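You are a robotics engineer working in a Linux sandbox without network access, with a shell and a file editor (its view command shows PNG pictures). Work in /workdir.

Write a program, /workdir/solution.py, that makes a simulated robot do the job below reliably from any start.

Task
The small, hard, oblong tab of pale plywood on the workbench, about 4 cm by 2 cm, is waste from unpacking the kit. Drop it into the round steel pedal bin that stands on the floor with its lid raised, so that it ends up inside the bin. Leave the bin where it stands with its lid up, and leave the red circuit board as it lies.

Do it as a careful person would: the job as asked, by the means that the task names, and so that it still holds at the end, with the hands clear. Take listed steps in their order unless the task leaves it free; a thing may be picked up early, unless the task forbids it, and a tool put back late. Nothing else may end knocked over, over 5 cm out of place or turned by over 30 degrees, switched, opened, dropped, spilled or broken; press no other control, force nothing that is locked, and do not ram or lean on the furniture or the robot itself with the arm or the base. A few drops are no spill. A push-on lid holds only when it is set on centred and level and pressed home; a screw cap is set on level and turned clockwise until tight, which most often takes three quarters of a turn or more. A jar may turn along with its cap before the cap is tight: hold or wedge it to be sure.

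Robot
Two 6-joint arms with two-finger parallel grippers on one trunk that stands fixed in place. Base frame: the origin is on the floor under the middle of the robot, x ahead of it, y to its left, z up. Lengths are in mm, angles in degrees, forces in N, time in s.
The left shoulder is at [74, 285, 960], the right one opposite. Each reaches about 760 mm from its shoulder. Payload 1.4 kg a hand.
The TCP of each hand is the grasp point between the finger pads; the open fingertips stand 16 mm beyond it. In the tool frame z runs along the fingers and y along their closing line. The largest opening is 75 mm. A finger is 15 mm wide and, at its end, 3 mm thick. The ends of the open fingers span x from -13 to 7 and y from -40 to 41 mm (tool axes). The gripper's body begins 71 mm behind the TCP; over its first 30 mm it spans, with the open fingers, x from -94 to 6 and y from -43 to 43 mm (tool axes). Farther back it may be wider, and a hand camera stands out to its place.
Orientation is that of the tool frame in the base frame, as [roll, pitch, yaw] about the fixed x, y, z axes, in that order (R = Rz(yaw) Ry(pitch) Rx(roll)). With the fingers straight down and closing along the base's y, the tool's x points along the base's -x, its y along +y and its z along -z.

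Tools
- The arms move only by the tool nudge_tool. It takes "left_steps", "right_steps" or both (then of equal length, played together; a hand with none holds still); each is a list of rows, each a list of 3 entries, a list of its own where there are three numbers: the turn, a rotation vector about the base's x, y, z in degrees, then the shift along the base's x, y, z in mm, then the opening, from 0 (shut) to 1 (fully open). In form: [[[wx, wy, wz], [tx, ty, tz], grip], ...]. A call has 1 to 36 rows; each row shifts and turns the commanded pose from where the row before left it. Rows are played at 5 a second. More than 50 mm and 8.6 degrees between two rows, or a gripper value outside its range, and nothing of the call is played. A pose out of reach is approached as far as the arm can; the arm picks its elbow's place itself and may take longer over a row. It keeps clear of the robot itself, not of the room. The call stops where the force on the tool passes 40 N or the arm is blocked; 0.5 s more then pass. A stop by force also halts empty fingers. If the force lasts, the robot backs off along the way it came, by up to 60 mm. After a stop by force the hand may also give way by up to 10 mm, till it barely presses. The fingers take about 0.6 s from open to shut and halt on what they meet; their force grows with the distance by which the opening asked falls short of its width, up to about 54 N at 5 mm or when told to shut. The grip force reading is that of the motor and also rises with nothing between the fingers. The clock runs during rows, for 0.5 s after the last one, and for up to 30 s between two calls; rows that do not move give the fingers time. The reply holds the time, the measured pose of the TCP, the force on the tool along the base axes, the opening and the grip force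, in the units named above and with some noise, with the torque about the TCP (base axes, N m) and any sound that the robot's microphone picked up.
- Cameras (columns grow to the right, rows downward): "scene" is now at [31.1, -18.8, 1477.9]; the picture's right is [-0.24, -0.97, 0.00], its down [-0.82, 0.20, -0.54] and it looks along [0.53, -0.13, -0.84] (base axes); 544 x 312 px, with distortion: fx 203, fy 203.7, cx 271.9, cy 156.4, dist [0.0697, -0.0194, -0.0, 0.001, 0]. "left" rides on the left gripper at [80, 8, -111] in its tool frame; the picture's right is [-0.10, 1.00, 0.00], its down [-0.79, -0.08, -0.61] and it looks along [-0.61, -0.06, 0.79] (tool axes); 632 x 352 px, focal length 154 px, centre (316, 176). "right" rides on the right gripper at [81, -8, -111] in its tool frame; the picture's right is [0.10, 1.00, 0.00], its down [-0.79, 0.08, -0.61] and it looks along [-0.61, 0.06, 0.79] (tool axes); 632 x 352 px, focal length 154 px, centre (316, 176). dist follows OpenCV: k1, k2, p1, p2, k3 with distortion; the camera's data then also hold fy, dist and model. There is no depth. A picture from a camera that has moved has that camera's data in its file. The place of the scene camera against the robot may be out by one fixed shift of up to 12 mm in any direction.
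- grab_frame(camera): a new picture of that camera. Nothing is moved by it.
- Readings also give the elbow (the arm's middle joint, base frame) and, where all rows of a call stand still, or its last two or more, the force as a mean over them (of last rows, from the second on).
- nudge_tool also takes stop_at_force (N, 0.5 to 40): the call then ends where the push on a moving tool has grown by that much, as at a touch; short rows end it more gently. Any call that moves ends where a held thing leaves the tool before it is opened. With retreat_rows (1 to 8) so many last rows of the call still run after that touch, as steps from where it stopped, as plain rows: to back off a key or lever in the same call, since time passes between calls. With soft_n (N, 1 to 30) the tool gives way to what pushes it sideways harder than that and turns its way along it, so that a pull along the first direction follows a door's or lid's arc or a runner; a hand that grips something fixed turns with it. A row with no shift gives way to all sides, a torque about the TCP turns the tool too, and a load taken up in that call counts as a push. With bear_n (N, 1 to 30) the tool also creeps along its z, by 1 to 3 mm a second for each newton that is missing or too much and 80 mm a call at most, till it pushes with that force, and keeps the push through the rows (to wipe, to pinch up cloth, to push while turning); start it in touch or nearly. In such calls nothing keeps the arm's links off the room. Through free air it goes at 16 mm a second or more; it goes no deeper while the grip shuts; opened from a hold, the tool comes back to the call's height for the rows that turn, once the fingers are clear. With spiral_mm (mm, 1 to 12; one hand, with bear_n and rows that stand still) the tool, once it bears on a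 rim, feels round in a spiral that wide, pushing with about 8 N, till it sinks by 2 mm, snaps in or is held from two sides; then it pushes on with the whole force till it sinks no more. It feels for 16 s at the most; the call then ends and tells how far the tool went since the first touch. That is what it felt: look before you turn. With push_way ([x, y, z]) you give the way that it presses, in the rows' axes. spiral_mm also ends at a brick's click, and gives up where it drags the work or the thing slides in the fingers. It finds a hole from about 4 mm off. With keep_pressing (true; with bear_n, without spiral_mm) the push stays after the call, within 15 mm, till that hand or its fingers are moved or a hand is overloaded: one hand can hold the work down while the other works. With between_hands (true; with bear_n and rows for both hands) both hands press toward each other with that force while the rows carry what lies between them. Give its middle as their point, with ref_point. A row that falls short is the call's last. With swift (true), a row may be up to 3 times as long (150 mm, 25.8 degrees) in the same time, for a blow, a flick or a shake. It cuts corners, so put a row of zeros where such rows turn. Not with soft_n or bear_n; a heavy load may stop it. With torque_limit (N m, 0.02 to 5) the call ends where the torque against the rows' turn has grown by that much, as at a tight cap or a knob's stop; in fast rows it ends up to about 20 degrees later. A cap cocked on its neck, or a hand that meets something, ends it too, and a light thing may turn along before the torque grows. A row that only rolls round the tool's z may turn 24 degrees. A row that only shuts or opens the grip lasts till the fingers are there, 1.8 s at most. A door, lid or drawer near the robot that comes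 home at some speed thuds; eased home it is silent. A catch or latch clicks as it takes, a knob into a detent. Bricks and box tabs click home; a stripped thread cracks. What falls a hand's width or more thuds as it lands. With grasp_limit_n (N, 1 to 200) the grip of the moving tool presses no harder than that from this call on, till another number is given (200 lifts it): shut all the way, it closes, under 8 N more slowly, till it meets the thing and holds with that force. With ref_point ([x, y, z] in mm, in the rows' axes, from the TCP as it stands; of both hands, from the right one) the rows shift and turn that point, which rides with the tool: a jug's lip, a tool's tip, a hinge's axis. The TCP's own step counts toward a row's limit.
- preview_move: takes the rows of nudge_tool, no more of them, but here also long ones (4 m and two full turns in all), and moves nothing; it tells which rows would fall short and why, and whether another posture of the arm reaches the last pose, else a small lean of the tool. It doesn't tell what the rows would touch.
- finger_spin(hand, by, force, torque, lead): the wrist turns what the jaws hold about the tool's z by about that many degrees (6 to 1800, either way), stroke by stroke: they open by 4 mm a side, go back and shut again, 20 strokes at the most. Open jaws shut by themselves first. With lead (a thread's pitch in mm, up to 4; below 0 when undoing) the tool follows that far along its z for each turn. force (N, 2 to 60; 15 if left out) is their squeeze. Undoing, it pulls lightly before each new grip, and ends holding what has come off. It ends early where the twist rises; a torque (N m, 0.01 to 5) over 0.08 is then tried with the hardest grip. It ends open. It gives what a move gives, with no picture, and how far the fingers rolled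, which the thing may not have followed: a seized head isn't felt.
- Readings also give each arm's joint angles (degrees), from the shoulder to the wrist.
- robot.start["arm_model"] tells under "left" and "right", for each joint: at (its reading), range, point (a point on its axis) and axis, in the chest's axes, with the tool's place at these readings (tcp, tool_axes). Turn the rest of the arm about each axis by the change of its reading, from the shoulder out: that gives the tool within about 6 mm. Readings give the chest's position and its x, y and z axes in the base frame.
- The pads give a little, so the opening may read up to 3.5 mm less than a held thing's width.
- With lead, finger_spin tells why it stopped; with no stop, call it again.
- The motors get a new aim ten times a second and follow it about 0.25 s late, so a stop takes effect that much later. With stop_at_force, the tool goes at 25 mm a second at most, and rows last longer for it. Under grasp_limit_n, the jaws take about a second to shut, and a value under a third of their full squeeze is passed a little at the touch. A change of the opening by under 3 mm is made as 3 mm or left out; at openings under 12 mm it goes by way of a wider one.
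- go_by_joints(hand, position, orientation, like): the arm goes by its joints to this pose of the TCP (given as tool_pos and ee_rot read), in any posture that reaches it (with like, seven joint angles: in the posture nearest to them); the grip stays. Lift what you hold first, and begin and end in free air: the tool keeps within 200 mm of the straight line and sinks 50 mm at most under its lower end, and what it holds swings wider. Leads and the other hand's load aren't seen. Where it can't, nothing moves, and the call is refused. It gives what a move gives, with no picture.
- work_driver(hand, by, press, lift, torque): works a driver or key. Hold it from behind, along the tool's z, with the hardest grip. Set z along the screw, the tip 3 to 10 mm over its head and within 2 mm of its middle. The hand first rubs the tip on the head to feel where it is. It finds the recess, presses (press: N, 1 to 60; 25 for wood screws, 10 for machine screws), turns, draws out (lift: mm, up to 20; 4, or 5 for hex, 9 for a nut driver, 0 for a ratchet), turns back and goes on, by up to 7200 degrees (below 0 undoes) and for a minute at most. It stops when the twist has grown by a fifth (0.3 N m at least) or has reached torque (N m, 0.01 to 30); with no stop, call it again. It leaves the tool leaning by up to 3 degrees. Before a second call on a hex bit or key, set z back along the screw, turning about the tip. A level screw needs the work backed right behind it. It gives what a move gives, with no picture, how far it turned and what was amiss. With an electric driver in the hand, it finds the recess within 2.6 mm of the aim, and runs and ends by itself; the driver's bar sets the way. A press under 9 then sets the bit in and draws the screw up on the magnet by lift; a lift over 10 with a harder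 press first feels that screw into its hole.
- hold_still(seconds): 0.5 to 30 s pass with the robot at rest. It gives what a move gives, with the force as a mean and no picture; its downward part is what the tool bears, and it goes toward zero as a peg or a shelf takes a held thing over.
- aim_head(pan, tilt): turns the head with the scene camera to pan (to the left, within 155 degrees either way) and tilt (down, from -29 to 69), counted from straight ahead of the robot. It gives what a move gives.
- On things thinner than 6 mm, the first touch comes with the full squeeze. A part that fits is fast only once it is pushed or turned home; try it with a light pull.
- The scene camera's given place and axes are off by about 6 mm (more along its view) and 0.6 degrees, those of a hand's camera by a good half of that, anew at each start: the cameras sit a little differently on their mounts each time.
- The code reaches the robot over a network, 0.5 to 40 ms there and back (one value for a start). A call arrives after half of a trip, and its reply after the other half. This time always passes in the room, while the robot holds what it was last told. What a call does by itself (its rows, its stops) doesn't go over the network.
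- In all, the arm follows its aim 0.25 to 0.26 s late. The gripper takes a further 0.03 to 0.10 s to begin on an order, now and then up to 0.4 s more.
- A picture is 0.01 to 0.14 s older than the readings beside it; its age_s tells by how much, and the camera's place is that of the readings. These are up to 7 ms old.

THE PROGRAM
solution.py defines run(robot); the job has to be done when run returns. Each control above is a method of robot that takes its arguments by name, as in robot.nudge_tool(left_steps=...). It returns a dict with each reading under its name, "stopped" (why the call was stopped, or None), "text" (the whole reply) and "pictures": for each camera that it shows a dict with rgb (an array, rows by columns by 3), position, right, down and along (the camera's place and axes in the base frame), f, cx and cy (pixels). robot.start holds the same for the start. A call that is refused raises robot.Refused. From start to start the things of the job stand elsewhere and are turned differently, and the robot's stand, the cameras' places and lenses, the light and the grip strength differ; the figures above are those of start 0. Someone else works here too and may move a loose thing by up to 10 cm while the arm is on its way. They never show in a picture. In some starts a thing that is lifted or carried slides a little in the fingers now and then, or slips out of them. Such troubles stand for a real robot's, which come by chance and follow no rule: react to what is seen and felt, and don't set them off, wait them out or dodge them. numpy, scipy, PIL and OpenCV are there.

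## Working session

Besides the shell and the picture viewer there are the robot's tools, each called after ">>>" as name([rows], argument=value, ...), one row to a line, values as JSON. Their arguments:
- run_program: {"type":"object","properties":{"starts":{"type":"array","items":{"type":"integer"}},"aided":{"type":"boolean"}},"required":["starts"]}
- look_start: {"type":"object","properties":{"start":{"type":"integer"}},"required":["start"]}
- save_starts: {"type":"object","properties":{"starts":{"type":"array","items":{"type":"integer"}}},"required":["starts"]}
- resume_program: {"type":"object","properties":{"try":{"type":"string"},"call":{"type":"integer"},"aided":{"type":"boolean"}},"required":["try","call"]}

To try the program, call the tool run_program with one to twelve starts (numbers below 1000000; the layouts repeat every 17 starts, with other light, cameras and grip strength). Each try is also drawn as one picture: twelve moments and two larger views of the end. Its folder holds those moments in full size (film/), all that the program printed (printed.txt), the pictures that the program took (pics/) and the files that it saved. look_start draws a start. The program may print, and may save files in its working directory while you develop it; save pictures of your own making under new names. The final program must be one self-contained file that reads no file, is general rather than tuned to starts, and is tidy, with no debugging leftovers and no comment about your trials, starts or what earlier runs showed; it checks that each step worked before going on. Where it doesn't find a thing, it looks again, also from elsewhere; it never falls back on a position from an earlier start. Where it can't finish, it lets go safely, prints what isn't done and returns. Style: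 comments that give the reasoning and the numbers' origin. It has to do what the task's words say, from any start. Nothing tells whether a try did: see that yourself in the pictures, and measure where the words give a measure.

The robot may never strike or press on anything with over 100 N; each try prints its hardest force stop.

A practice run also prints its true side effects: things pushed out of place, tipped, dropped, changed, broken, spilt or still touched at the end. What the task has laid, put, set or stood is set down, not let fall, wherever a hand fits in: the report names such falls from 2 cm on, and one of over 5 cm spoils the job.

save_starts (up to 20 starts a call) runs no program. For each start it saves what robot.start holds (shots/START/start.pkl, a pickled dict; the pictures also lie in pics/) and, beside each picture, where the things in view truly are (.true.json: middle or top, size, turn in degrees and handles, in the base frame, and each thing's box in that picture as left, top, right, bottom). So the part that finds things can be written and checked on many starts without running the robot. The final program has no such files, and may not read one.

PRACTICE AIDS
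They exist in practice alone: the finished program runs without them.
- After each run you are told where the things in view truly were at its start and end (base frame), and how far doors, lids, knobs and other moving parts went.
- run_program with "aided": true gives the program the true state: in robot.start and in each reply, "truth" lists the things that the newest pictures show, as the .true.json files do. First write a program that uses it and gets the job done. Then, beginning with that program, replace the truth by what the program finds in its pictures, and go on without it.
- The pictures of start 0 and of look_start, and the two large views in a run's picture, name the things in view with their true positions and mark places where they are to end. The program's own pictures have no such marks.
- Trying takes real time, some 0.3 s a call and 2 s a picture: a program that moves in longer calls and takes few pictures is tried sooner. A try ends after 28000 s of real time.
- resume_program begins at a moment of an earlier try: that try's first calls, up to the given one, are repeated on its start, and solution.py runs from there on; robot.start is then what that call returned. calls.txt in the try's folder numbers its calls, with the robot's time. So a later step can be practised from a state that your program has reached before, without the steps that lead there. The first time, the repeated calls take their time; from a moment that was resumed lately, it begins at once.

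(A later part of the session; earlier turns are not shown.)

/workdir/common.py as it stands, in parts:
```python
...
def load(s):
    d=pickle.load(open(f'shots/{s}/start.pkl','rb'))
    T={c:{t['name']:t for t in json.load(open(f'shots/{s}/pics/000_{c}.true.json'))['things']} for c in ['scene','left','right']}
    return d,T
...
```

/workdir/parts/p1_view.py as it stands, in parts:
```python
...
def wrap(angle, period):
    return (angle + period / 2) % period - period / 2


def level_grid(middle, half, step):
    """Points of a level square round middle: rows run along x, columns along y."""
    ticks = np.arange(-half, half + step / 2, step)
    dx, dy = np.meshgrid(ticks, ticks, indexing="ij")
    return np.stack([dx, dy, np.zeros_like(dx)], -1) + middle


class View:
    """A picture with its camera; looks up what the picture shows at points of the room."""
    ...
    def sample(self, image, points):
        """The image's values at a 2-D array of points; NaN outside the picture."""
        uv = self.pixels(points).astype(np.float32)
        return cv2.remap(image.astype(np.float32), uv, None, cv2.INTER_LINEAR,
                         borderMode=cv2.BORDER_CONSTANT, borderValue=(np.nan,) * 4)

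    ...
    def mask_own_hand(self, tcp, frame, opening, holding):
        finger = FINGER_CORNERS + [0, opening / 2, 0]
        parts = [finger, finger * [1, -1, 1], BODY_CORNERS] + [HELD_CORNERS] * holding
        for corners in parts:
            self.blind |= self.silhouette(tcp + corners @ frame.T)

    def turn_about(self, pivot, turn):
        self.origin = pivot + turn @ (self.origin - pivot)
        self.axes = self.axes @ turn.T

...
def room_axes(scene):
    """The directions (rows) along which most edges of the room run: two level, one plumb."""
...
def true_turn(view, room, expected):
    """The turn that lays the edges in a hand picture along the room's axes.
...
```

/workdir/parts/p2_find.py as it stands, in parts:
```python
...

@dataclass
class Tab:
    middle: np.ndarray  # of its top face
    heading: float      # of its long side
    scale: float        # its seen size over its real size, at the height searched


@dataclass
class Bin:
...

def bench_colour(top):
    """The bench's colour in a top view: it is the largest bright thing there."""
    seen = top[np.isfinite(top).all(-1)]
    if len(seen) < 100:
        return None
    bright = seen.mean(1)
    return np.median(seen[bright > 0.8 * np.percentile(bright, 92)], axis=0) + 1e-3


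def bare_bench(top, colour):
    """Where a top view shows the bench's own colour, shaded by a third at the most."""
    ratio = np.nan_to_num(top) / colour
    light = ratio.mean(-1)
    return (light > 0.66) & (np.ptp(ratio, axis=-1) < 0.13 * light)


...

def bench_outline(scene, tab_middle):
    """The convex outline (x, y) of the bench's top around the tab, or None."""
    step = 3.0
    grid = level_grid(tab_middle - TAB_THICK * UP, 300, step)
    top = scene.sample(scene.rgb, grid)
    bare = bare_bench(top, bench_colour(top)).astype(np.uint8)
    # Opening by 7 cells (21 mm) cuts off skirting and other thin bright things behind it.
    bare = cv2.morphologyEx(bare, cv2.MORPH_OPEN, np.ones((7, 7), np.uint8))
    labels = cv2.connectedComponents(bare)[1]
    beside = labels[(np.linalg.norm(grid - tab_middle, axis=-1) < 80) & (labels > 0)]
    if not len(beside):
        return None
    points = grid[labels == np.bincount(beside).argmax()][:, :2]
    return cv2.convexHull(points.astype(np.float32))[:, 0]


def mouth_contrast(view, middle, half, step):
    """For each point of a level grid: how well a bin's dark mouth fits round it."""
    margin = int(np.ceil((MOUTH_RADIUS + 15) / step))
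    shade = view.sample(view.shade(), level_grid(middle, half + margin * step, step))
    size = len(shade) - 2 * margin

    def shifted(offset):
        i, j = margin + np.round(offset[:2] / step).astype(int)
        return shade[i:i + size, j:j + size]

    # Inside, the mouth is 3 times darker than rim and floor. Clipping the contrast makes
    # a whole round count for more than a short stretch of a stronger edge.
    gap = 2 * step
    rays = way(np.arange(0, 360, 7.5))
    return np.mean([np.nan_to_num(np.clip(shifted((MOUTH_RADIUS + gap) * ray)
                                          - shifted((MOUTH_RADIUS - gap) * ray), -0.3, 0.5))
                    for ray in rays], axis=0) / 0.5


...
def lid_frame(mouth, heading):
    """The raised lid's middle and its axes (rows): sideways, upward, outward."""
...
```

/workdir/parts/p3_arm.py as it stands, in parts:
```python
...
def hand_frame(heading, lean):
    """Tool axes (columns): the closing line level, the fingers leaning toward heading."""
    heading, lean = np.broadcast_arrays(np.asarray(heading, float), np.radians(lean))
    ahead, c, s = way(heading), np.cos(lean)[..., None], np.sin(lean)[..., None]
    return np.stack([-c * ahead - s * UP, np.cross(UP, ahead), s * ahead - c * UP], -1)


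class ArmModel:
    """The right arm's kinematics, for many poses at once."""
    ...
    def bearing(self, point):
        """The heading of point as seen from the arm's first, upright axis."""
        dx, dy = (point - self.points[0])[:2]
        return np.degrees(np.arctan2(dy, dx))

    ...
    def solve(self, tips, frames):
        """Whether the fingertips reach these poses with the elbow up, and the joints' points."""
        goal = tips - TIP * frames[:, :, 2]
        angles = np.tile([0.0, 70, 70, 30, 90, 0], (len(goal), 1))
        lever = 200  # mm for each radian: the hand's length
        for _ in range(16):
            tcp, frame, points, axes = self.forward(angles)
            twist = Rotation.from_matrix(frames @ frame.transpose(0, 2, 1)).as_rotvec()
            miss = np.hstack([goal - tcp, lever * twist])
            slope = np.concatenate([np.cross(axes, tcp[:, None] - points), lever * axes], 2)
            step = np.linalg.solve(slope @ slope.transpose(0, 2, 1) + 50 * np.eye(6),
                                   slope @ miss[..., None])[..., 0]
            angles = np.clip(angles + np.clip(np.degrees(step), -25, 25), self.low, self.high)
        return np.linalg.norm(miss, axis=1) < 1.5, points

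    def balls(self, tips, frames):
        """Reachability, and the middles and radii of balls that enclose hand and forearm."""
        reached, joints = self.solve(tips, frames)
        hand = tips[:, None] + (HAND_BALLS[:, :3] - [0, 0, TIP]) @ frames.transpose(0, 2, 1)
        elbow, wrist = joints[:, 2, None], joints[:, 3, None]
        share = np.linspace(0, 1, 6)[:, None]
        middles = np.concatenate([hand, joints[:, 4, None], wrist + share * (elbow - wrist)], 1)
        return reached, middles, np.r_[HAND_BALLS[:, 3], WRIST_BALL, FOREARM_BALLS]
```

```bash
cd /workdir && cat aided3.py e13.py
```

```text
import numpy as np, pickle
from scipy.optimize import least_squares
from scipy.spatial.transform import Rotation as Rot

def hand_frame(heading, lean):
    s,c=np.sin(np.radians(lean)),np.cos(np.radians(lean))
    return Rot.from_euler('z',heading,degrees=True).as_matrix()@np.array([[-c,0,s],[0,1,0],[-s,0,-c]])

class Bot:
    def __init__(s,robot):
        s.r=robot; s.last=robot.start; s.grip={'left':1.0,'right':1.0}; s.log=[]
        s.model=robot.start['arm_model']['right']; s.chest=np.array(robot.start['chest position'])
    def pose(s,h='right'):
        return np.array(s.last[h+'_tool_pos']),Rot.from_euler('xyz',s.last[h+'_ee_rot'],degrees=True).as_matrix()
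    def note(s,tag,rep):
        if 'right_tool_pos' in rep: s.last=rep
        tr={t['name']:t for t in rep.get('truth',[])}
        if tag in('close','lift','carry','lower') or rep.get('stopped'): print(tag,rep.get('right_tool_pos'),rep.get('right_grip_width'),rep.get('stopped'))
        0 and print(tag,'t',rep.get('t'),rep.get('right_tool_pos'),rep.get('right_ee_rot'),'F',rep.get('right_contact_force'),rep.get('right_torque'),'w',rep.get('right_grip_width'),rep.get('right_grasp_force'),rep.get('stopped'))
        s.log.append((tag,rep)); return rep
    def step(s,tag,d,w=(0,0,0),h='right',grip=None,mm=35,deg=7,rest=0,**kw):
        if grip is not None: s.grip[h]=grip
        d=np.array(d,float);w=np.array(w,float)
        n=int(max(1,np.ceil(np.linalg.norm(d)/mm),np.ceil(np.linalg.norm(w)/deg)))
        rows=[[(w/n).tolist(),(d/n).tolist(),s.grip[h]]]*n+[[[0,0,0],[0,0,0],s.grip[h]]]*rest
        return s.note(tag,s.r.nudge_tool(**{h+'_steps':rows},**kw))
    def go(s,tag,p,R=None,h='right',**kw):
        p0,R0=s.pose(h)
        w=np.zeros(3) if R is None else Rot.from_matrix(R@R0.T).as_rotvec(degrees=True)
        0 and print('   target',np.round(p,1),None if R is None else Rot.from_matrix(R).as_euler('xyz',degrees=True).round(1))
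        return s.step(tag,np.array(p)-p0,w,h,**kw)
    def fk(s,q):
        m=s.model;R=np.array(m['tool_axes']).T;p=np.array(m['tcp'],float)
        for i in (6,5,4,3,1,0):
            a=np.array(m['axis'][i],float)
            M=Rot.from_rotvec(a/np.linalg.norm(a)*np.radians(q[i]-m['at'][i])).as_matrix()
            o=np.array(m['point'][i]);p=o+M@(p-o);R=M@R
        return p+s.chest,R
    def ik(s,p,R):
        lo,hi=np.array(s.model['range']).T;lo=lo+5;hi=hi-5;lo[3]=40;J=[0,1,3,4,5,6];lo=lo[J];hi=hi[J]
        def f(q):
            a,b=s.fk(np.insert(q,2,0));return np.r_[a-p,200*Rot.from_matrix(b@R.T).as_rotvec()]
        r=least_squares(f,[0,60,60,50,90,0],bounds=(lo,hi),xtol=1e-4,ftol=1e-4);return r.x,np.linalg.norm(r.fun)

def run(robot):
    b=Bot(robot)
    T={t['name']:t for t in robot.start['truth']}
    tab=np.array(T['plywood spacer']['centre']);al=T['plywood spacer']['yaw'];bin_=np.array(T['pedal bin']['centre'])
    try:
        p,_=b.pose('left')
        if p[1]<300: b.go('left',[300,350,max(p[2],960)],h='left')
        b.note('head',robot.aim_head(pan=-15,tilt=60))
        head=np.degrees(np.arctan2(tab[1]+300,tab[0]-60))
        best=None
        for k in range(4):
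            psi=(al+90*k-head+180)%360-180
            if abs(psi)>95: continue
            for lean in range(0,40,5):
                R=hand_frame(psi+head,lean)
                if b.ik(tab+[0,0,-2]-16*R[:,2],R)[1]<1 and b.ik(tab+[0,0,60]-16*R[:,2],R)[1]<1:
                    c=lean+(k%2)*20
                    if best is None or c<best[0]: best=(c,R,k)
                    break
        _,R,k=best
        at=lambda h,back=0: np.r_[tab[:2],760+h]-16*R[:,2]-back*np.r_[np.cos(np.radians(head)),np.sin(np.radians(head)),0]
        def shot(c='right'):
            r=robot.grab_frame(camera=c);b.log.append(('pic',r,b.last))
            tr={t['name']:t for t in r.get('truth',[])}
            if 'plywood spacer' in tr:
                t=tr['plywood spacer']
                if np.linalg.norm(t['centre']-tab)>3:
                    print('  tab',t['centre'],t['yaw'],t['tilt'],'in tool',((t['centre']-b.pose()[0])@b.pose()[1]).round())
                    tab[:]=t['centre']
        b.log.append(('pic',robot.start,robot.start))
        shot('scene');shot()
        b.go('hover',at(120,40),R);shot()
        b.go('hover2',at(60),R);shot()
        b.go('hover3',at(25),R,grip=0.9 if k%2 else 0.6);shot()
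        b.step('touch',[0,0,0],rest=10,bear_n=4,push_way=[0,0,-1]);shot();shot('scene')
        b.step('close',[0,0,0],grip=0,rest=3);shot()
        b.step('lift',[0,0,80],mm=10);shot()
        bin_[1]=min(bin_[1],-220);b.go('carry',np.r_[bin_[:2],850],hand_frame(0,15));shot();shot('scene')
        b.go('lower',np.r_[bin_[:2],650],hand_frame(0,15));shot()
        b.go('lower',np.r_[bin_[:2],560],hand_frame(0,15));shot()
        b.step('open',[0,0,0],grip=1,rest=4);shot()
        b.go('up',np.r_[bin_[:2],830],hand_frame(0,15))
    finally:
        pickle.dump(b.log,open('log.pkl','wb'))
from dev import *
def tip_px(view,guess):
    u0,v0=np.round(guess).astype(int)-14
    patch=view.rgb[v0:v0+32,u0:u0+29].max(2).astype(np.float32)
    patch=cv2.resize(patch,None,fx=4,fy=4,interpolation=cv2.INTER_CUBIC)
    dark,bright=np.percentile(patch,[5,70])
    if bright<1.8*dark:return None
    lab=cv2.connectedComponents((patch<dark+.45*(bright-dark)).astype(np.uint8))[1]
    low=lab[-1][lab[-1]>0]
    if not len(low):return None
    r,c=np.nonzero(lab==np.bincount(low).argmax())
    if r.min()==0:return None
    top=r<r.min()+6
    return np.array([u0,v0])+(np.array([c[top].mean(),r.min()])+.5)/4-.5
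ims=[]
for d,k,c,p,rd,T in list(logs())+list(logs('runs/005_*'))+list(logs('runs/006_*')):
    if '005' in d or '006' in d:k+=3
    if c!='right' or k not in(3,4,5,6):continue
    v=View(p);t,R=pose(rd);w=rd['right_grip_width']
    if k==3:print('\n',d[-2:],end=' ')
    for s in(-1,1):
        g=v.pixels((t+R@[5,s*(w/2+1),16])[None])[0];f=tip_px(v,g)
        print(None if f is None else '%5.1f %5.1f'%tuple(f-g),end=', ' if s<0 else ' | ')
    if k==6:ims.append(cv2.resize(p['rgb'][125:205,266:366],None,fx=3,fy=3,interpolation=cv2.INTER_CUBIC))
cv2.imwrite('pics/m.png',np.vstack([np.hstack(ims[i:i+5]) for i in(0,5)])[...,::-1])
```

```bash
cd /workdir && cat e8.py; echo ------; cat e10.py; echo ------; cat e12.py; echo -----; python3 - <<'E'
from common import *
d,T=load(3)
for k,t in T['scene'].items(): print(k,{a:b for a,b in t.items() if a not in('name','box')})
print([k for k in d])
for e in pickle.load(open(sorted(glob.glob('runs/011_*'))[0]+'/log.pkl','rb')):
    if e[0]!='pic': print(e[0],e[1].get('t'),e[1].get('right_tool_pos'),e[1].get('right_ee_rot'),e[1].get('right_contact_force'),e[1].get('right_grip_width'),e[1].get('stopped'))
    if e[0] in('touch','open'): print(e[1]['text'][:700]); print(list(e[1]))
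E
```

```text
from dev import *
import time
for s in list(range(17))+list(range(100,140)):
    d,TT=load(s);T=TT['right'];t0=time.time()
    sc=View(d['pictures']['scene']);h=handview(d['pictures']['right'],d,room_axes(sc))
    t=find_tab(sc,np.array([500,-100,765.]),350,2.)
    tt=TT['scene']['plywood spacer'];b=T['pedal bin']
    o=[s]
    if t:
        o+=[(t.middle-tt['centre'])[:2].round().tolist(),round(wrap(t.heading-tt['yaw'],180)),round(float(t.scale),2)]
        B=bench_outline(sc,t.middle);o.append(B[(B.sum(1)).argmin()].round().tolist())
    else:o.append('NO TAB')
    m=find_mouth([h,sc],np.array([450,-300,345.]),350)
    if m is None:o.append('NO BIN')
    else:o+=['bin',(m-b['centre'])[:2].round().tolist()]+[int(wrap(find_lid(v,m)-b['yaw']-90,360)) for v in([h,sc],[h],[sc])]
    print(*o,round(time.time()-t0,1),end='\n' if s%2 else '   ||   ')
------
from dev import *
def res(v,tr):
    v=ndimage.gaussian_filter1d(v,1.,mode='wrap');e=wrap(LID_HEADINGS-tr,360)
    return '%d(%d/%d)'%(e[v.argmax()],v[abs(e)<12].max(),v[abs(e)>25].max())
for i,s in enumerate(list(range(17))+list(range(100,140))):
    d,TT=load(s);b=TT['right']['pedal bin']
    sc=View(d['pictures']['scene']);h=handview(d['pictures']['right'],d,room_axes(sc))
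    m=find_mouth([h,sc],np.array([450,-300,345.]),350)
    if m is None:print(s,'NO BIN');continue
    a,c=lid_votes(h,m),lid_votes(sc,m)
    print(s,*[res(v,b['yaw']+90) for v in(a+c,a,c)],end='\n' if i%3==2 else '  ||  ')
ims=[]
for d,k,c,p,rd,T in logs():
    if c!='right' or k not in(10,12):continue
    v=handview(p,rd);b=T['pedal bin'];m=find_mouth([v],np.array([450,-300,345.]),350)
    print(d[-2:],k,None if m is None else ((m-b['centre'])[:2].round(),res(lid_votes(v,m),b['yaw']+90)),end=' | ')
    im=p['rgb'].copy();im[v.blind]=im[v.blind]*.6+[80,0,0]
    if k==10 and d[-2:] in('17','26'):ims.append(im[90:,170:470])
d,_=load(2);v=handview(d['pictures']['right'],d);im=v.rgb.copy();im[v.blind]=im[v.blind]*.6+[80,0,0];ims.append(im[90:,170:470])
cv2.imwrite('pics/m.png',np.hstack(ims)[...,::-1])
------
from dev import *
ims=[]
for d,k,c,p,rd,T in list(logs())+list(logs('runs/005_*')):
    if '005' in d:k+=3
    if c!='right':continue
    if k in(3,4,5,6,8):
        v=handview(p,rd);tt=T['plywood spacer'];t,R=pose(rd);R=v.turn@R;tips=t+16*R[:,2]
        f=find_tab(v,np.r_[tips[:2],765.],140,1.)
        if k==3:print('\n',d[-2:],'lean',round(np.degrees(np.arccos(-R[2,2]))),end=' ')
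        if k==6:print('TOUCH %.1f'%tips[2],end=' ')
        if f is None:print(k,'None',end=' | ');continue
        P=v.origin+(f.middle-v.origin)/f.scale
        print(k,(f.middle-tt['centre'])[:2].round().astype(int),round(wrap(f.heading-tt['yaw'],180)),'s%.2f z%.0f'%(f.scale,P[2]-5),end=' | ')
    if k==14 and T['plywood spacer']['centre'][2]<100:
        v=handview(p,rd);g=level_grid(np.r_[T['pedal bin']['centre'][:2],28.],130,2.)
        top=np.nan_to_num(v.sample(v.rgb,g));b=cv2.GaussianBlur(top,(0,0),2)+4
        ims.append(np.vstack([np.clip(top*2.5,0,255),np.dstack([np.clip(100+500*np.log(b[...,0]/b[...,2]),0,255)]*3)]))
cv2.imwrite('pics/m.png',cv2.resize(np.hstack(ims)[...,::-1],None,fx=1.5,fy=1.5))
-----
plywood spacer {'centre': [508.0, -98.0, 762.0], 'size': [42.0, 22.0, 5.0], 'yaw': 152.0, 'tilt': 0, 'foot_top_z': [760.0, 765.0]}
pedal bin {'centre': [459.0, -371.0, 172.0], 'size': [250.0, 250.0, 345.0], 'yaw': 97.0, 'tilt': 0, 'foot_top_z': [0.0, 345.0]}
heater board {'centre': [584.0, 79.0, 761.0], 'size': [100.0, 100.0, 2.0], 'yaw': 173.0, 'tilt': 0, 'foot_top_z': [760.0, 762.0]}
brass wool tip cleaner {'centre': [735.0, 355.0, 781.0], 'size': [64.0, 64.0, 42.0], 'yaw': -90.0, 'tilt': 0, 'foot_top_z': [760.0, 802.0]}
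solder wick reel {'centre': [733.0, 244.0, 764.0], 'size': [76.0, 44.0, 9.0], 'yaw': -80.0, 'tilt': 0, 'foot_top_z': [760.0, 769.0]}
iron rest {'centre': [790.0, 435.0, 793.0], 'size': [70.0, 190.0, 67.0], 'yaw': -90.0, 'tilt': 0, 'foot_top_z': [760.0, 827.0]}
['stopped', 'text', 't', 'left_tool_pos', 'left_ee_rot', 'left_contact_force', 'left_torque', 'left_grip_width', 'left_grasp_force', 'left_joint angles', 'left_elbow', 'right_tool_pos', 'right_ee_rot', 'right_contact_force', 'right_torque', 'right_grip_width', 'right_grasp_force', 'right_joint angles', 'right_elbow', 'chest position', 'chest axes', 'head pan, tilt', 'pictures', 'arm_model']
left 2.8 [286.0, -270.7, 991.7] [179.6, 0.0, -180.0] [0.3, -0.6, -0.5] 75.0 None
head 3.9 [286.0, -270.7, 991.7] [179.6, 0.0, -180.0] [0.1, -0.7, 0.0] 75.0 None
hover 7.4 [480.2, -93.0, 899.2] [-179.5, 14.9, -85.4] [-10.7, -6.5, -1.9] 75.0 None
hover2 8.6 [513.6, -72.6, 835.6] [180.0, 14.9, -84.8] [-11.4, -4.7, -1.5] 75.0 None
hover3 9.7 [516.4, -70.9, 803.4] [-179.5, 15.3, -84.8] [-9.0, -2.8, 0.8] 45.0 None
touch 12.5 [516.8, -70.0, 777.9] [-179.6, 15.3, -84.8] [-0.4, -0.2, 4.8] 45.0 None
t: 12.5
left_tool_pos: [299.1, 348.5, 959.1]
left_ee_rot: [179.5, 0.7, 179.9]
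left_contact_force: [-1.8, -1.9, -1.2]
left_mean force: [-2.67, -0.88, -1.21]
left_torque: [0.08, -0.04, 0.02]
left_grip_width: 75.0
left_grasp_force: 0.0
left_joint angles: [-9.5, 2.8, 0.0, 106.4, 70.0, 90.4, -9.6]
left_elbow: [91.9, 305.0, 1224.0]
right_tool_pos: [516.8, -70.0, 777.9]
right_ee_rot: [-179.6, 15.3, -84.8]
right_contact_force: [-0.4, -0.2, 4.8]
right_mean force: [-1.15, -0.62, 3.29]
right_torque: [-0.05, 0.11, 0.02]
right_grip_width: 45.0
right_grasp_force: 0.1
right_joint angles: [26.6, 63.2, 0.0, 53.3, 57.4, 75.9, -67.8]
right_elbow: [289.0, -184.9, 1079.0]
right joints allow a turn about the tool
['stopped', 'text', 't', 'left_tool_pos', 'left_ee_rot', 'left_contact_force', 'left_mean force', 'left_torque', 'left_grip_width', 'left_grasp_force', 'left_joint angles', 'left_elbow', 'right_tool_pos', 'right_ee_rot', 'right_contact_force', 'right_mean force', 'right_torque', 'right_grip_width', 'right_grasp_force', 'right_joint angles', 'right_elbow', "right joints allow a turn about the tool's z of", 'chest position', 'chest axes', 'head pan, tilt', 'truth', 'pictures']
close 14.1 [512.4, -70.5, 777.2] [179.4, 15.1, -85.1] [-6.1, -3.3, 4.4] 20.4 None
lift 16.3 [510.4, -72.0, 832.7] [178.4, 14.7, -85.2] [6.9, 3.2, -0.9] 20.4 None
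carry 19.7 [437.1, -319.9, 856.0] [-179.3, 15.0, -179.0] [3.3, -0.2, -0.3] 20.4 None
lower 21.6 [433.6, -325.1, 656.1] [-179.4, 15.4, 179.7] [-4.5, 0.9, 3.6] 20.4 None
lower 22.8 [437.2, -324.3, 559.4] [-179.7, 15.4, 179.7] [-4.3, 1.0, 5.3] 20.4 None
open 25.2 [437.3, -324.3, 559.6] [-179.7, 15.4, 179.8] [-0.1, 0.4, 0.9] 74.7 None
t: 25.2
left_tool_pos: [299.4, 349.0, 959.2]
left_ee_rot: [179.5, 0.7, 179.9]
left_contact_force: [-2.2, -1.0, -0.8]
left_mean force: [-2.39, -0.74, -0.71]
left_torque: [0.09, -0.02, 0.05]
left_grip_width: 75.0
left_grasp_force: 0.1
left_joint angles: [-9.5, 2.8, 0.0, 106.3, 70.1, 90.4, -9.6]
left_elbow: [93.0, 305.0, 1223.7]
right_tool_pos: [437.3, -324.3, 559.6]
right_ee_rot: [-179.7, 15.4, 179.8]
right_contact_force: [-0.1, 0.4, 0.9]
right_mean force: [0.54, -0.02, -0.36]
right_torque: [0.01, 0.02, 0.01]
right_grip_width: 74.7
right_grasp_force: 0.1
right_joint angles: [-3.6, 72.2, 0.0, 101.8, -9.4, 89.4, -3.2]
right_elbow: [331.0, -316.9, 1040.0]
right joints allow a turn about the tool'
['stopped', 'text', 't', 'left_tool_pos', 'left_ee_rot', 'left_contact_force', 'left_mean force', 'left_torque', 'left_grip_width', 'left_grasp_force', 'left_joint angles', 'left_elbow', 'right_tool_pos', 'right_ee_rot', 'right_contact_force', 'right_mean force', 'right_torque', 'right_grip_width', 'right_grasp_force', 'right_joint angles', 'right_elbow', "right joints allow a turn about the tool's z of", 'chest position', 'chest axes', 'head pan, tilt', 'heard', 'truth', 'pictures']
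up 27.4 [432.7, -324.0, 821.6] [179.7, 14.2, 179.8] [0.2, 0.7, -2.6] 74.7 None
```

```bash
cd /workdir && cat > parts/p0_head.py <<'E'
"""Drop the plywood tab from the workbench into the open pedal bin, with the right hand.

The scene camera finds the tab and the bench, the hand camera the bin and its raised lid.
The hand is steered onto the tab by its own camera, feels for the bench, pinches the tab,
and lets it go just over the bin's mouth, on a way down that keeps clear of lid and bench.
Lengths are in mm and angles in degrees, in the base frame unless said otherwise.
"""
from dataclasses import dataclass
from itertools import product

import cv2
import numpy as np
from scipy import ndimage
from scipy.spatial.transform import Rotation

UP = np.array([0, 0, 1.0])

# The things, as measured. Where they stand is found anew from the pictures.
BENCH_TOP = 760
BENCH_UNDERSIDE = 690                    # of the frame that carries the top
LEG_INSET = 40                           # the legs stand at least this far in from the edges
TAB_LENGTH, TAB_WIDTH, TAB_THICK = 42, 22, 5
TAB_AREA = TAB_LENGTH * TAB_WIDTH - 30   # less its 6 mm hole
BIN_RADIUS, MOUTH_RADIUS = 125, 116
RIM_HEIGHT, BIN_FLOOR = 345, 24
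LID_RADIUS, LID_OPEN = 123, 94
LID_OUT, LID_UP = 144, 129               # the raised lid's middle from the mouth's
LID_HANDLE = 27                          # stands out beyond the lid's edge
LID_HEADINGS = np.arange(0, 360, 3.0)

# The hand, in tool axes. The fingers end in a point, which is what meets the bench.
FINGERTIP = np.array([5.0, 0, 16])
FULL_OPENING = 75
# Corners of what the hand hides from its own camera: a finger (y from its pad), the
# gripper's body, and a tab that is held either way round.
FINGER_CORNERS = np.array([(3, -3, 18), (3, 7, 18), (-20, -5, -10), (9, -3, -60),
                           (9, 28, -58), (-70, -3, -62), (-70, 28, -62)], float)
BODY_CORNERS = np.array([(x, side * y, z) for side in (-1, 1) for x, y, z in
                         [(-20, 52, -66), (9, 52, -68), (9, 45, -105), (-20, 30, -150)]], float)
HELD_CORNERS = np.array(list(product((-24, 24), (-24, 24), (8, 22))), float)
# Balls (x, y, z, radius) round the open fingers, the gripper's body, its neck and the camera.
HAND_BALLS = np.array([(0, -30, 3, 16), (0, 30, 3, 16), (-12, -34, -25, 24), (-12, 34, -25, 24),
                       (-15, -38, -65, 30), (-15, 38, -65, 30), (-65, -38, -70, 34),
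                       (-65, 38, -70, 34), (-44, 0, -115, 42), (-44, 0, -165, 42),
                       (20, 0, -125, 22), (55, -4, -122, 22), (85, -8, -116, 24)], float)
ARM_BALLS = [60, 50, 60, 60, 60, 60, 55]  # radii at the wrist and along the forearm

# Heights of the fingertips.
HIGH_HOVER = 90                          # over the bench: all of a 10 cm shift stays in view
LOW_HOVER = 22                           # over the bench: clears the tab though the arm sags
CARRY_HEIGHT = BENCH_TOP + 35            # low, so that a tab that slips has not far to fall
OVER_LID = 660                           # the lid's handle ends at about 625
RELEASE_HEIGHT = RIM_HEIGHT + 45         # about as low as the arm reaches over the bin
CLEAR_HEIGHT = 900                       # above all that stands on the bench
E
python3 - <<'E'
import re
s=open('/workdir/parts/p3_arm.py').read()
s=s.replace("goal = tips - TIP * frames[:, :, 2]","goal = tips - frames @ FINGERTIP")
s=s.replace("(HAND_BALLS[:, :3] - [0, 0, TIP])","(HAND_BALLS[:, :3] - FINGERTIP)")
s=s.replace("np.r_[HAND_BALLS[:, 3], WRIST_BALL, FOREARM_BALLS]","np.r_[HAND_BALLS[:, 3], ARM_BALLS]")
open('/workdir/parts/p3_arm.py','w').write(s)
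s=open('/workdir/parts/p2_find.py').read()
a=s.index('def bench_outline');b=s.index('def mouth_contrast')
s=s[:a]+'''def find_bench(scene, room, tab):
    """The bench's top round the tab, as a box along the room's axes, or None."""
    grid = level_grid(tab.middle - TAB_THICK * UP, 300, 3.0)
    top = scene.sample(scene.rgb, grid)
    bare = bare_bench(top, bench_colour(top)).astype(np.uint8)
    # Opening by 7 cells (21 mm) cuts off skirting and other thin bright things behind it.
    bare = cv2.morphologyEx(bare, cv2.MORPH_OPEN, np.ones((7, 7), np.uint8))
    labels = cv2.connectedComponents(bare)[1]
    beside = labels[(np.linalg.norm(grid - tab.middle, axis=-1) < 80) & (labels > 0)]
    if not len(beside):
        return None
    points = grid[labels == np.bincount(beside).argmax()] @ room[:2].T
    return Bench(room[:2], points.min(0), points.max(0))


'''+s[b:]
s=s.replace('''def bench_colour(top)''','''@dataclass
class Bench:
    axes: np.ndarray    # the two level directions (rows) of its edges
    low: np.ndarray     # where its top begins and ends along them
    high: np.ndarray


def bench_colour(top)''')
open('/workdir/parts/p2_find.py','w').write(s)
E
cat > parts/p4_plan.py <<'E'
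# ---------------------------------------------------------------- planning

@dataclass
class Grip:
    frame: np.ndarray
    width: float  # of the tab along the closing line
    skew: float   # of the tab against the hand


def clearance(middles, radii, bin_, bench):
    """For each pose: the least gap between its balls and the lid, the bin's wall or the bench."""
    def gap(*beyond):
        return np.linalg.norm(np.maximum(beyond, 0), axis=0)

    middle, axes = lid_frame(bin_.middle, bin_.lid_heading)
    on_lid = (middles - middle) @ axes.T
    # The lid is a disc that bulges outward: from 5 mm before its plane to 22 mm behind.
    lid = gap(np.linalg.norm(on_lid[..., :2], axis=-1) - LID_RADIUS - LID_HANDLE,
              -5 - on_lid[..., 2], on_lid[..., 2] - 22)
    height = middles[..., 2]
    out = np.linalg.norm((middles - bin_.middle)[..., :2], axis=-1)
    wall = gap(MOUTH_RADIUS - out, out - BIN_RADIUS, height - RIM_HEIGHT)
    along = middles @ bench.axes.T
    aside = np.moveaxis(np.maximum(bench.low - along, along - bench.high), -1, 0)
    top = gap(*aside, height - BENCH_TOP, BENCH_UNDERSIDE - height)
    legs = gap(*(aside + LEG_INSET), height - BENCH_UNDERSIDE)
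    return (np.min([lid, wall, top, legs], axis=0) - radii).min(-1)


def plan_release(arm, bin_, bench):
    """Fingertips and tool axes for letting go, reached straight from above; or None."""
    # Within 45 mm of the middle the tab (24 mm from its middle to a corner) falls more than
    # 45 mm inside the rim, which is twice what sight and arm can be out together.
    offsets = [np.zeros(3)] + [r * way(h) for r in (25, 45) for h in range(0, 360, 45)]
    choices = list(product(offsets, range(-90, 91, 15), (10, 20, 30, 38)))
    offset, swing, lean = (np.array(column) for column in zip(*choices))
    frames = hand_frame(arm.bearing(bin_.middle) + swing, lean)
    tips = bin_.middle + offset
    gaps = np.full(len(choices), np.inf)
    for height in np.linspace(RELEASE_HEIGHT, CARRY_HEIGHT, 11):
        tips[:, 2] = height
        left = gaps > 15
        if not left.any():
            return None
        reached, middles, radii = arm.balls(tips[left], frames[left])
        gaps[left] = np.minimum(gaps[left], reached * clearance(middles, radii, bin_, bench))
    # Room counts up to 45 mm; beyond that the middle of the mouth and a plain pose count.
    merit = np.minimum(gaps, 45) - 0.15 * np.linalg.norm(offset, axis=1)
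    best = np.where(gaps > 15, merit - 0.03 * abs(swing) - 0.1 * lean, -np.inf).argmax()
    if gaps[best] <= 15:
        return None
    tips[:, 2] = RELEASE_HEIGHT
    return tips[best], frames[best]


def plan_grip(arm, tab, turn):
    """The most upright way of pinching the tab that the arm reaches, or None."""
    # Beyond a lean of 45 degrees the camera would meet the bench. A tab that lies askew
    # by 20 degrees or less is squared by the closing pads.
    choices = list(product(range(4), (0, -10, 10, -20, 20), range(5, 46, 5)))
    quarter, skew, lean = np.array(choices).T
    heading = tab.heading + 90 * quarter - skew
    frames = hand_frame(heading, lean)
    reached = np.ones(len(choices), bool)
    # Pressing on the bench takes a command that lies under its top.
    for height in (BENCH_TOP - 15, BENCH_TOP + HIGH_HOVER):
        tips = np.tile([*tab.middle[:2], height], (len(choices), 1))
        reached &= arm.solve(tips, turn.T @ frames)[0]
    swing = abs(wrap(heading - arm.bearing(tab.middle), 360))
    # Across its width the tab leaves the fingers more room; that is worth 15 degrees of lean.
    cost = lean + 15 * (quarter % 2) + 2 * abs(skew) + 0.05 * swing
    best = np.where(reached & (swing < 110), cost, np.inf).argmin()
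    if not reached[best] or swing[best] >= 110:
        return None
    return Grip(frames[best], (TAB_WIDTH, TAB_LENGTH)[quarter[best] % 2], skew[best])
E
cat > dev.py <<'E'
from common import *
for _f in sorted(glob.glob('/workdir/parts/p[0-5]_*.py')): exec(open(_f).read())
def pose(rd,h='right'): return np.array(rd[h+'_tool_pos']),Rot.from_euler('xyz',rd[h+'_ee_rot'],degrees=True).as_matrix()
def handview(p,rd,room=np.eye(3),exp=np.eye(3)):
    v=View(p);t,R=pose(rd);v.mask_own_hand(t,R,rd['right_grip_width'],10<rd['right_grip_width']<43);v.turn=true_turn(v,room,exp);v.turn_about(t,v.turn);return v
def hl(R): return round(np.degrees(np.arctan2(-R[0,1],R[1,1]))),round(np.degrees(np.arccos(-R[2,2])))
E
cat > e14.py <<'E'
from dev import *
import time
for s in range(17):
    d,TT=load(s if s not in(0,9,12,15) else s+102);b=TT['right']['pedal bin'];tt=TT['scene'].get('plywood spacer')
    sc=View(d['pictures']['scene']);arm=ArmModel(d)
    tab=Tab(np.array(tt['centre'])+[0,0,3],tt['yaw'],1)
    bench=find_bench(sc,room_axes(sc),tab)
    B=Bin(np.r_[b['centre'][:2],345.],b['yaw']+90)
    t0=time.time();r=plan_release(arm,B,bench);t1=time.time()
    g=plan_grip(arm,tab,np.eye(3));t2=time.time()
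    o=[s,bench.low.round(),B.middle[:2],round(wrap(B.lid_heading,360))]
    if r:
        hs=np.linspace(390,795,40);T=np.tile(r[0],(40,1));T[:,2]=hs
        ok,m,rad=arm.balls(T,np.tile(r[1],(40,1,1)));c=clearance(m,rad,B,bench)
        o+=[(r[0]-B.middle)[:2].round(),hl(r[1]),ok.all(),'gap %.0f at %.0f'%(c.min(),hs[c.argmin()])]
    print(*o,'| grip',hl(g.frame),g.width,g.skew,'%.1f %.1f'%(t1-t0,t2-t1))
E
python3 e14.py
```

```text
0 [ 387. -153.] [ 435. -324.] 77 [0. 0.] (-4, 10) True gap 59 at 390 | grip (95, 15) 22 0 0.4 0.0
1 [ 432. -101.] [ 475. -389.] -50 [0. 0.] (-12, 20) True gap 54 at 390 | grip (82, 35) 22 0 0.3 0.0
2 [ 383. -102.] [ 470. -221.] -48 [0. 0.] (-4, 20) True gap 52 at 587 | grip (-11, 15) 22 0 0.3 0.0
3 [ 430. -167.] [ 459. -371.] -173 [0. 0.] (-55, 10) True gap 62 at 390 | grip (-28, 5) 22 0 0.3 0.0
4 [381. -89.] [ 355. -350.] 83 [0. 0.] (-10, 10) True gap 70 at 390 | grip (63, 20) 22 0 0.4 0.0
5 [429. -97.] [ 467. -325.] 32 [0. 0.] (-34, 10) True gap 48 at 390 | grip (-35, 10) 22 0 0.4 0.0
6 [ 423. -143.] [ 443. -385.] 12 [0. 0.] (-13, 20) True gap 57 at 390 | grip (25, 15) 22 0 0.4 0.0
7 [470. -56.] [ 515. -256.] -148 [0. 0.] (-39, 30) True gap 50 at 390 | grip (71, 20) 22 0 0.1 0.0
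8 [388. -51.] [ 438. -293.] -14 [0. 0.] (1, 20) True gap 61 at 390 | grip (-8, 25) 22 0 0.4 0.0
9 [429. -99.] [ 442. -216.] -49 [0. 0.] (-48, 10) True gap 50 at 390 | grip (17, 20) 42 0 0.3 0.0
10 [ 387. -108.] [ 428. -360.] 7 [0. 0.] (-9, 20) True gap 61 at 390 | grip (110, 5) 22 0 0.4 0.0
11 [ 382. -156.] [ 386. -285.] -23 [0. 0.] (3, 20) True gap 55 at 587 | grip (36, 15) 42 0 0.4 0.0
12 [ 417. -109.] [ 397. -164.] -84 [-45.   0.] (22, 38) True gap 47 at 587 | grip (49, 25) 42 0 0.1 0.0
13 [ 442. -146.] [ 530. -380.] -85 [0. 0.] (-10, 30) True gap 65 at 390 | grip (-13, 5) 22 0 0.1 0.0
14 [ 386. -109.] [ 451. -387.] 115 [0. 0.] (-13, 10) True gap 61 at 390 | grip (93, 10) 22 0 0.3 0.0
15 [ 396. -159.] [ 475. -296.] 73 [0. 0.] (1, 20) True gap 59 at 390 | grip (-32, 5) 22 0 0.3 0.0
16 [ 433. -149.] [ 469. -407.] -51 [0. 0.] (-15, 20) True gap 54 at 390 | grip (5, 20) 42 0 0.3 0.0
```

```bash
cd /workdir && python3 - <<'E'
from dev import *
for d in sorted(glob.glob('runs/011_*'))+sorted(glob.glob('runs/00[56]_*')):
    try: L=pickle.load(open(d+'/log.pkl','rb'))
    except: continue
    prev=None;o=[d[-6:]]
    for e in L:
        if e[0] in('hover3','touch','close'):
            t,R=pose(e[1]);tip=t+R@FINGERTIP
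            if prev is not None:o+=[e[0],(tip-prev[0]).round(1),Rot.from_matrix(R@prev[1].T).as_rotvec(degrees=True).round(1),'F',e[1]['right_contact_force'],'t',round(e[1]['t']-prev[2],1)]
            else:o.append(hl(R))
            prev=tip,R,e[1]['t']
        if e[0]=='open':o.append(e[1].get('heard'))
    print(*o)
E
```

```text
tart17 (95, 15) touch [  0.4   0.9 -25.5] [-0.   0.1  0. ] F [-0.4, -0.2, 4.8] t 2.8 close [-4.7 -0.6 -0.7] [-0.3  0.9 -0. ] F [-6.1, -3.3, 4.4] t 1.6 thud
tart20 (-28, 5) touch [ -0.5   0.4 -26.9] [-0.3  0.1  0.2] F [-1.1, -0.7, 5.1] t 2.8 close [ 1.1  0.1 -0.1] [ 0.1 -0.3  0. ] F [0.2, -0.5, 3.4] t 1.6 thud
tart22 (-35, 10) touch [  2.3   2.  -21.2] [ 0.3 -0.6  0. ] F [0.2, -0.6, 5.0] t 2.8 close [-5.5 -6.2 -0.7] [-1.2  1.2  0.4] F [-3.0, -1.8, 3.8] t 1.5 thud
tart24 (72, 20) touch [  1.   -0.5 -15.9] [ 0.2 -0.3 -0.1] F [0.9, 1.1, 5.2] t 2.7 close [ 2.8  1.  -0.3] [ 0.1 -0.5 -0.1] F [-4.9, -3.7, 3.7] t 1.6 None
tart26 (17, 20) touch [ -0.1   0.7 -20. ] [ 0.  -0.1  0.1] F [-3.8, -2.0, 5.5] t 2.7 close [-1.   6.2 -1. ] [1.1 0.1 0.3] F [-5.0, -1.4, 3.0] t 1.5 thud
tart27 (110, 1) touch [  1.   -0.6 -27.3] [ 0.  -0.1 -0. ] F [-0.4, 0.8, 4.7] t 2.8 close [-9.9 -5.1 -0.6] [-1.5  1.9 -0.4] F [-2.4, -0.3, 4.5] t 1.7 None
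tart29 (49, 26) touch [ -0.3   0.4 -28.4] [-0.1  0.1  0. ] F [0.2, -0.5, 3.4] t 2.8 close [-2.6  4.8 -0.9] [0.9 0.5 0.5] F [-0.7, -0.2, 4.3] t 2.1 None
tart30 (-13, 0) touch [ -0.6   0.5 -28.1] [0. 0. 0.] F [1.1, 0.7, 4.5] t 2.8 close [ 1.4  3.5 -0.6] [ 0.5 -0.3  0. ] F [-4.0, -2.9, 3.0] t 1.7 thud
start1 (82, 35) touch [  2.9   1.3 -19. ] [ 0.3 -0.6 -0. ] F [0.1, -0.1, 4.3] t 2.8 touch [-0.   0.  -0.5] [ 0.   0.1 -0.1] F [-1.7, -1.9, 5.3] t 1.7 close [ 8.1  1.2 -0. ] [ 0.5 -1.9  0. ] F [-4.9, -2.1, 3.7] t 2.7 thud
start2 (-11, 10) touch [  0.3   1.4 -24.6] [ 0.1 -0.1  0.1] F [2.3, 2.8, 4.2] t 2.7 touch [ 0.   0.  -0.3] [0. 0. 0.] F [3.3, 2.7, 6.0] t 1.8 close [0.4 0.3 0.1] [ 0.1 -0.2  0.1] F [1.4, 1.6, 5.8] t 2.6 thud
start4 (63, 15) touch [  4.3   2.3 -15.3] [ 0.4 -1.   0. ] F [-1.4, -0.2, 5.0] t 2.7 touch [ 0.2  0.2 -0.3] [0. 0. 0.] F [5.0, 2.0, 6.0] t 1.8 close [ 1.8  0.  -0. ] [ 0.  -0.7  0. ] F [5.1, 1.7, 5.9] t 2.6 thud
```

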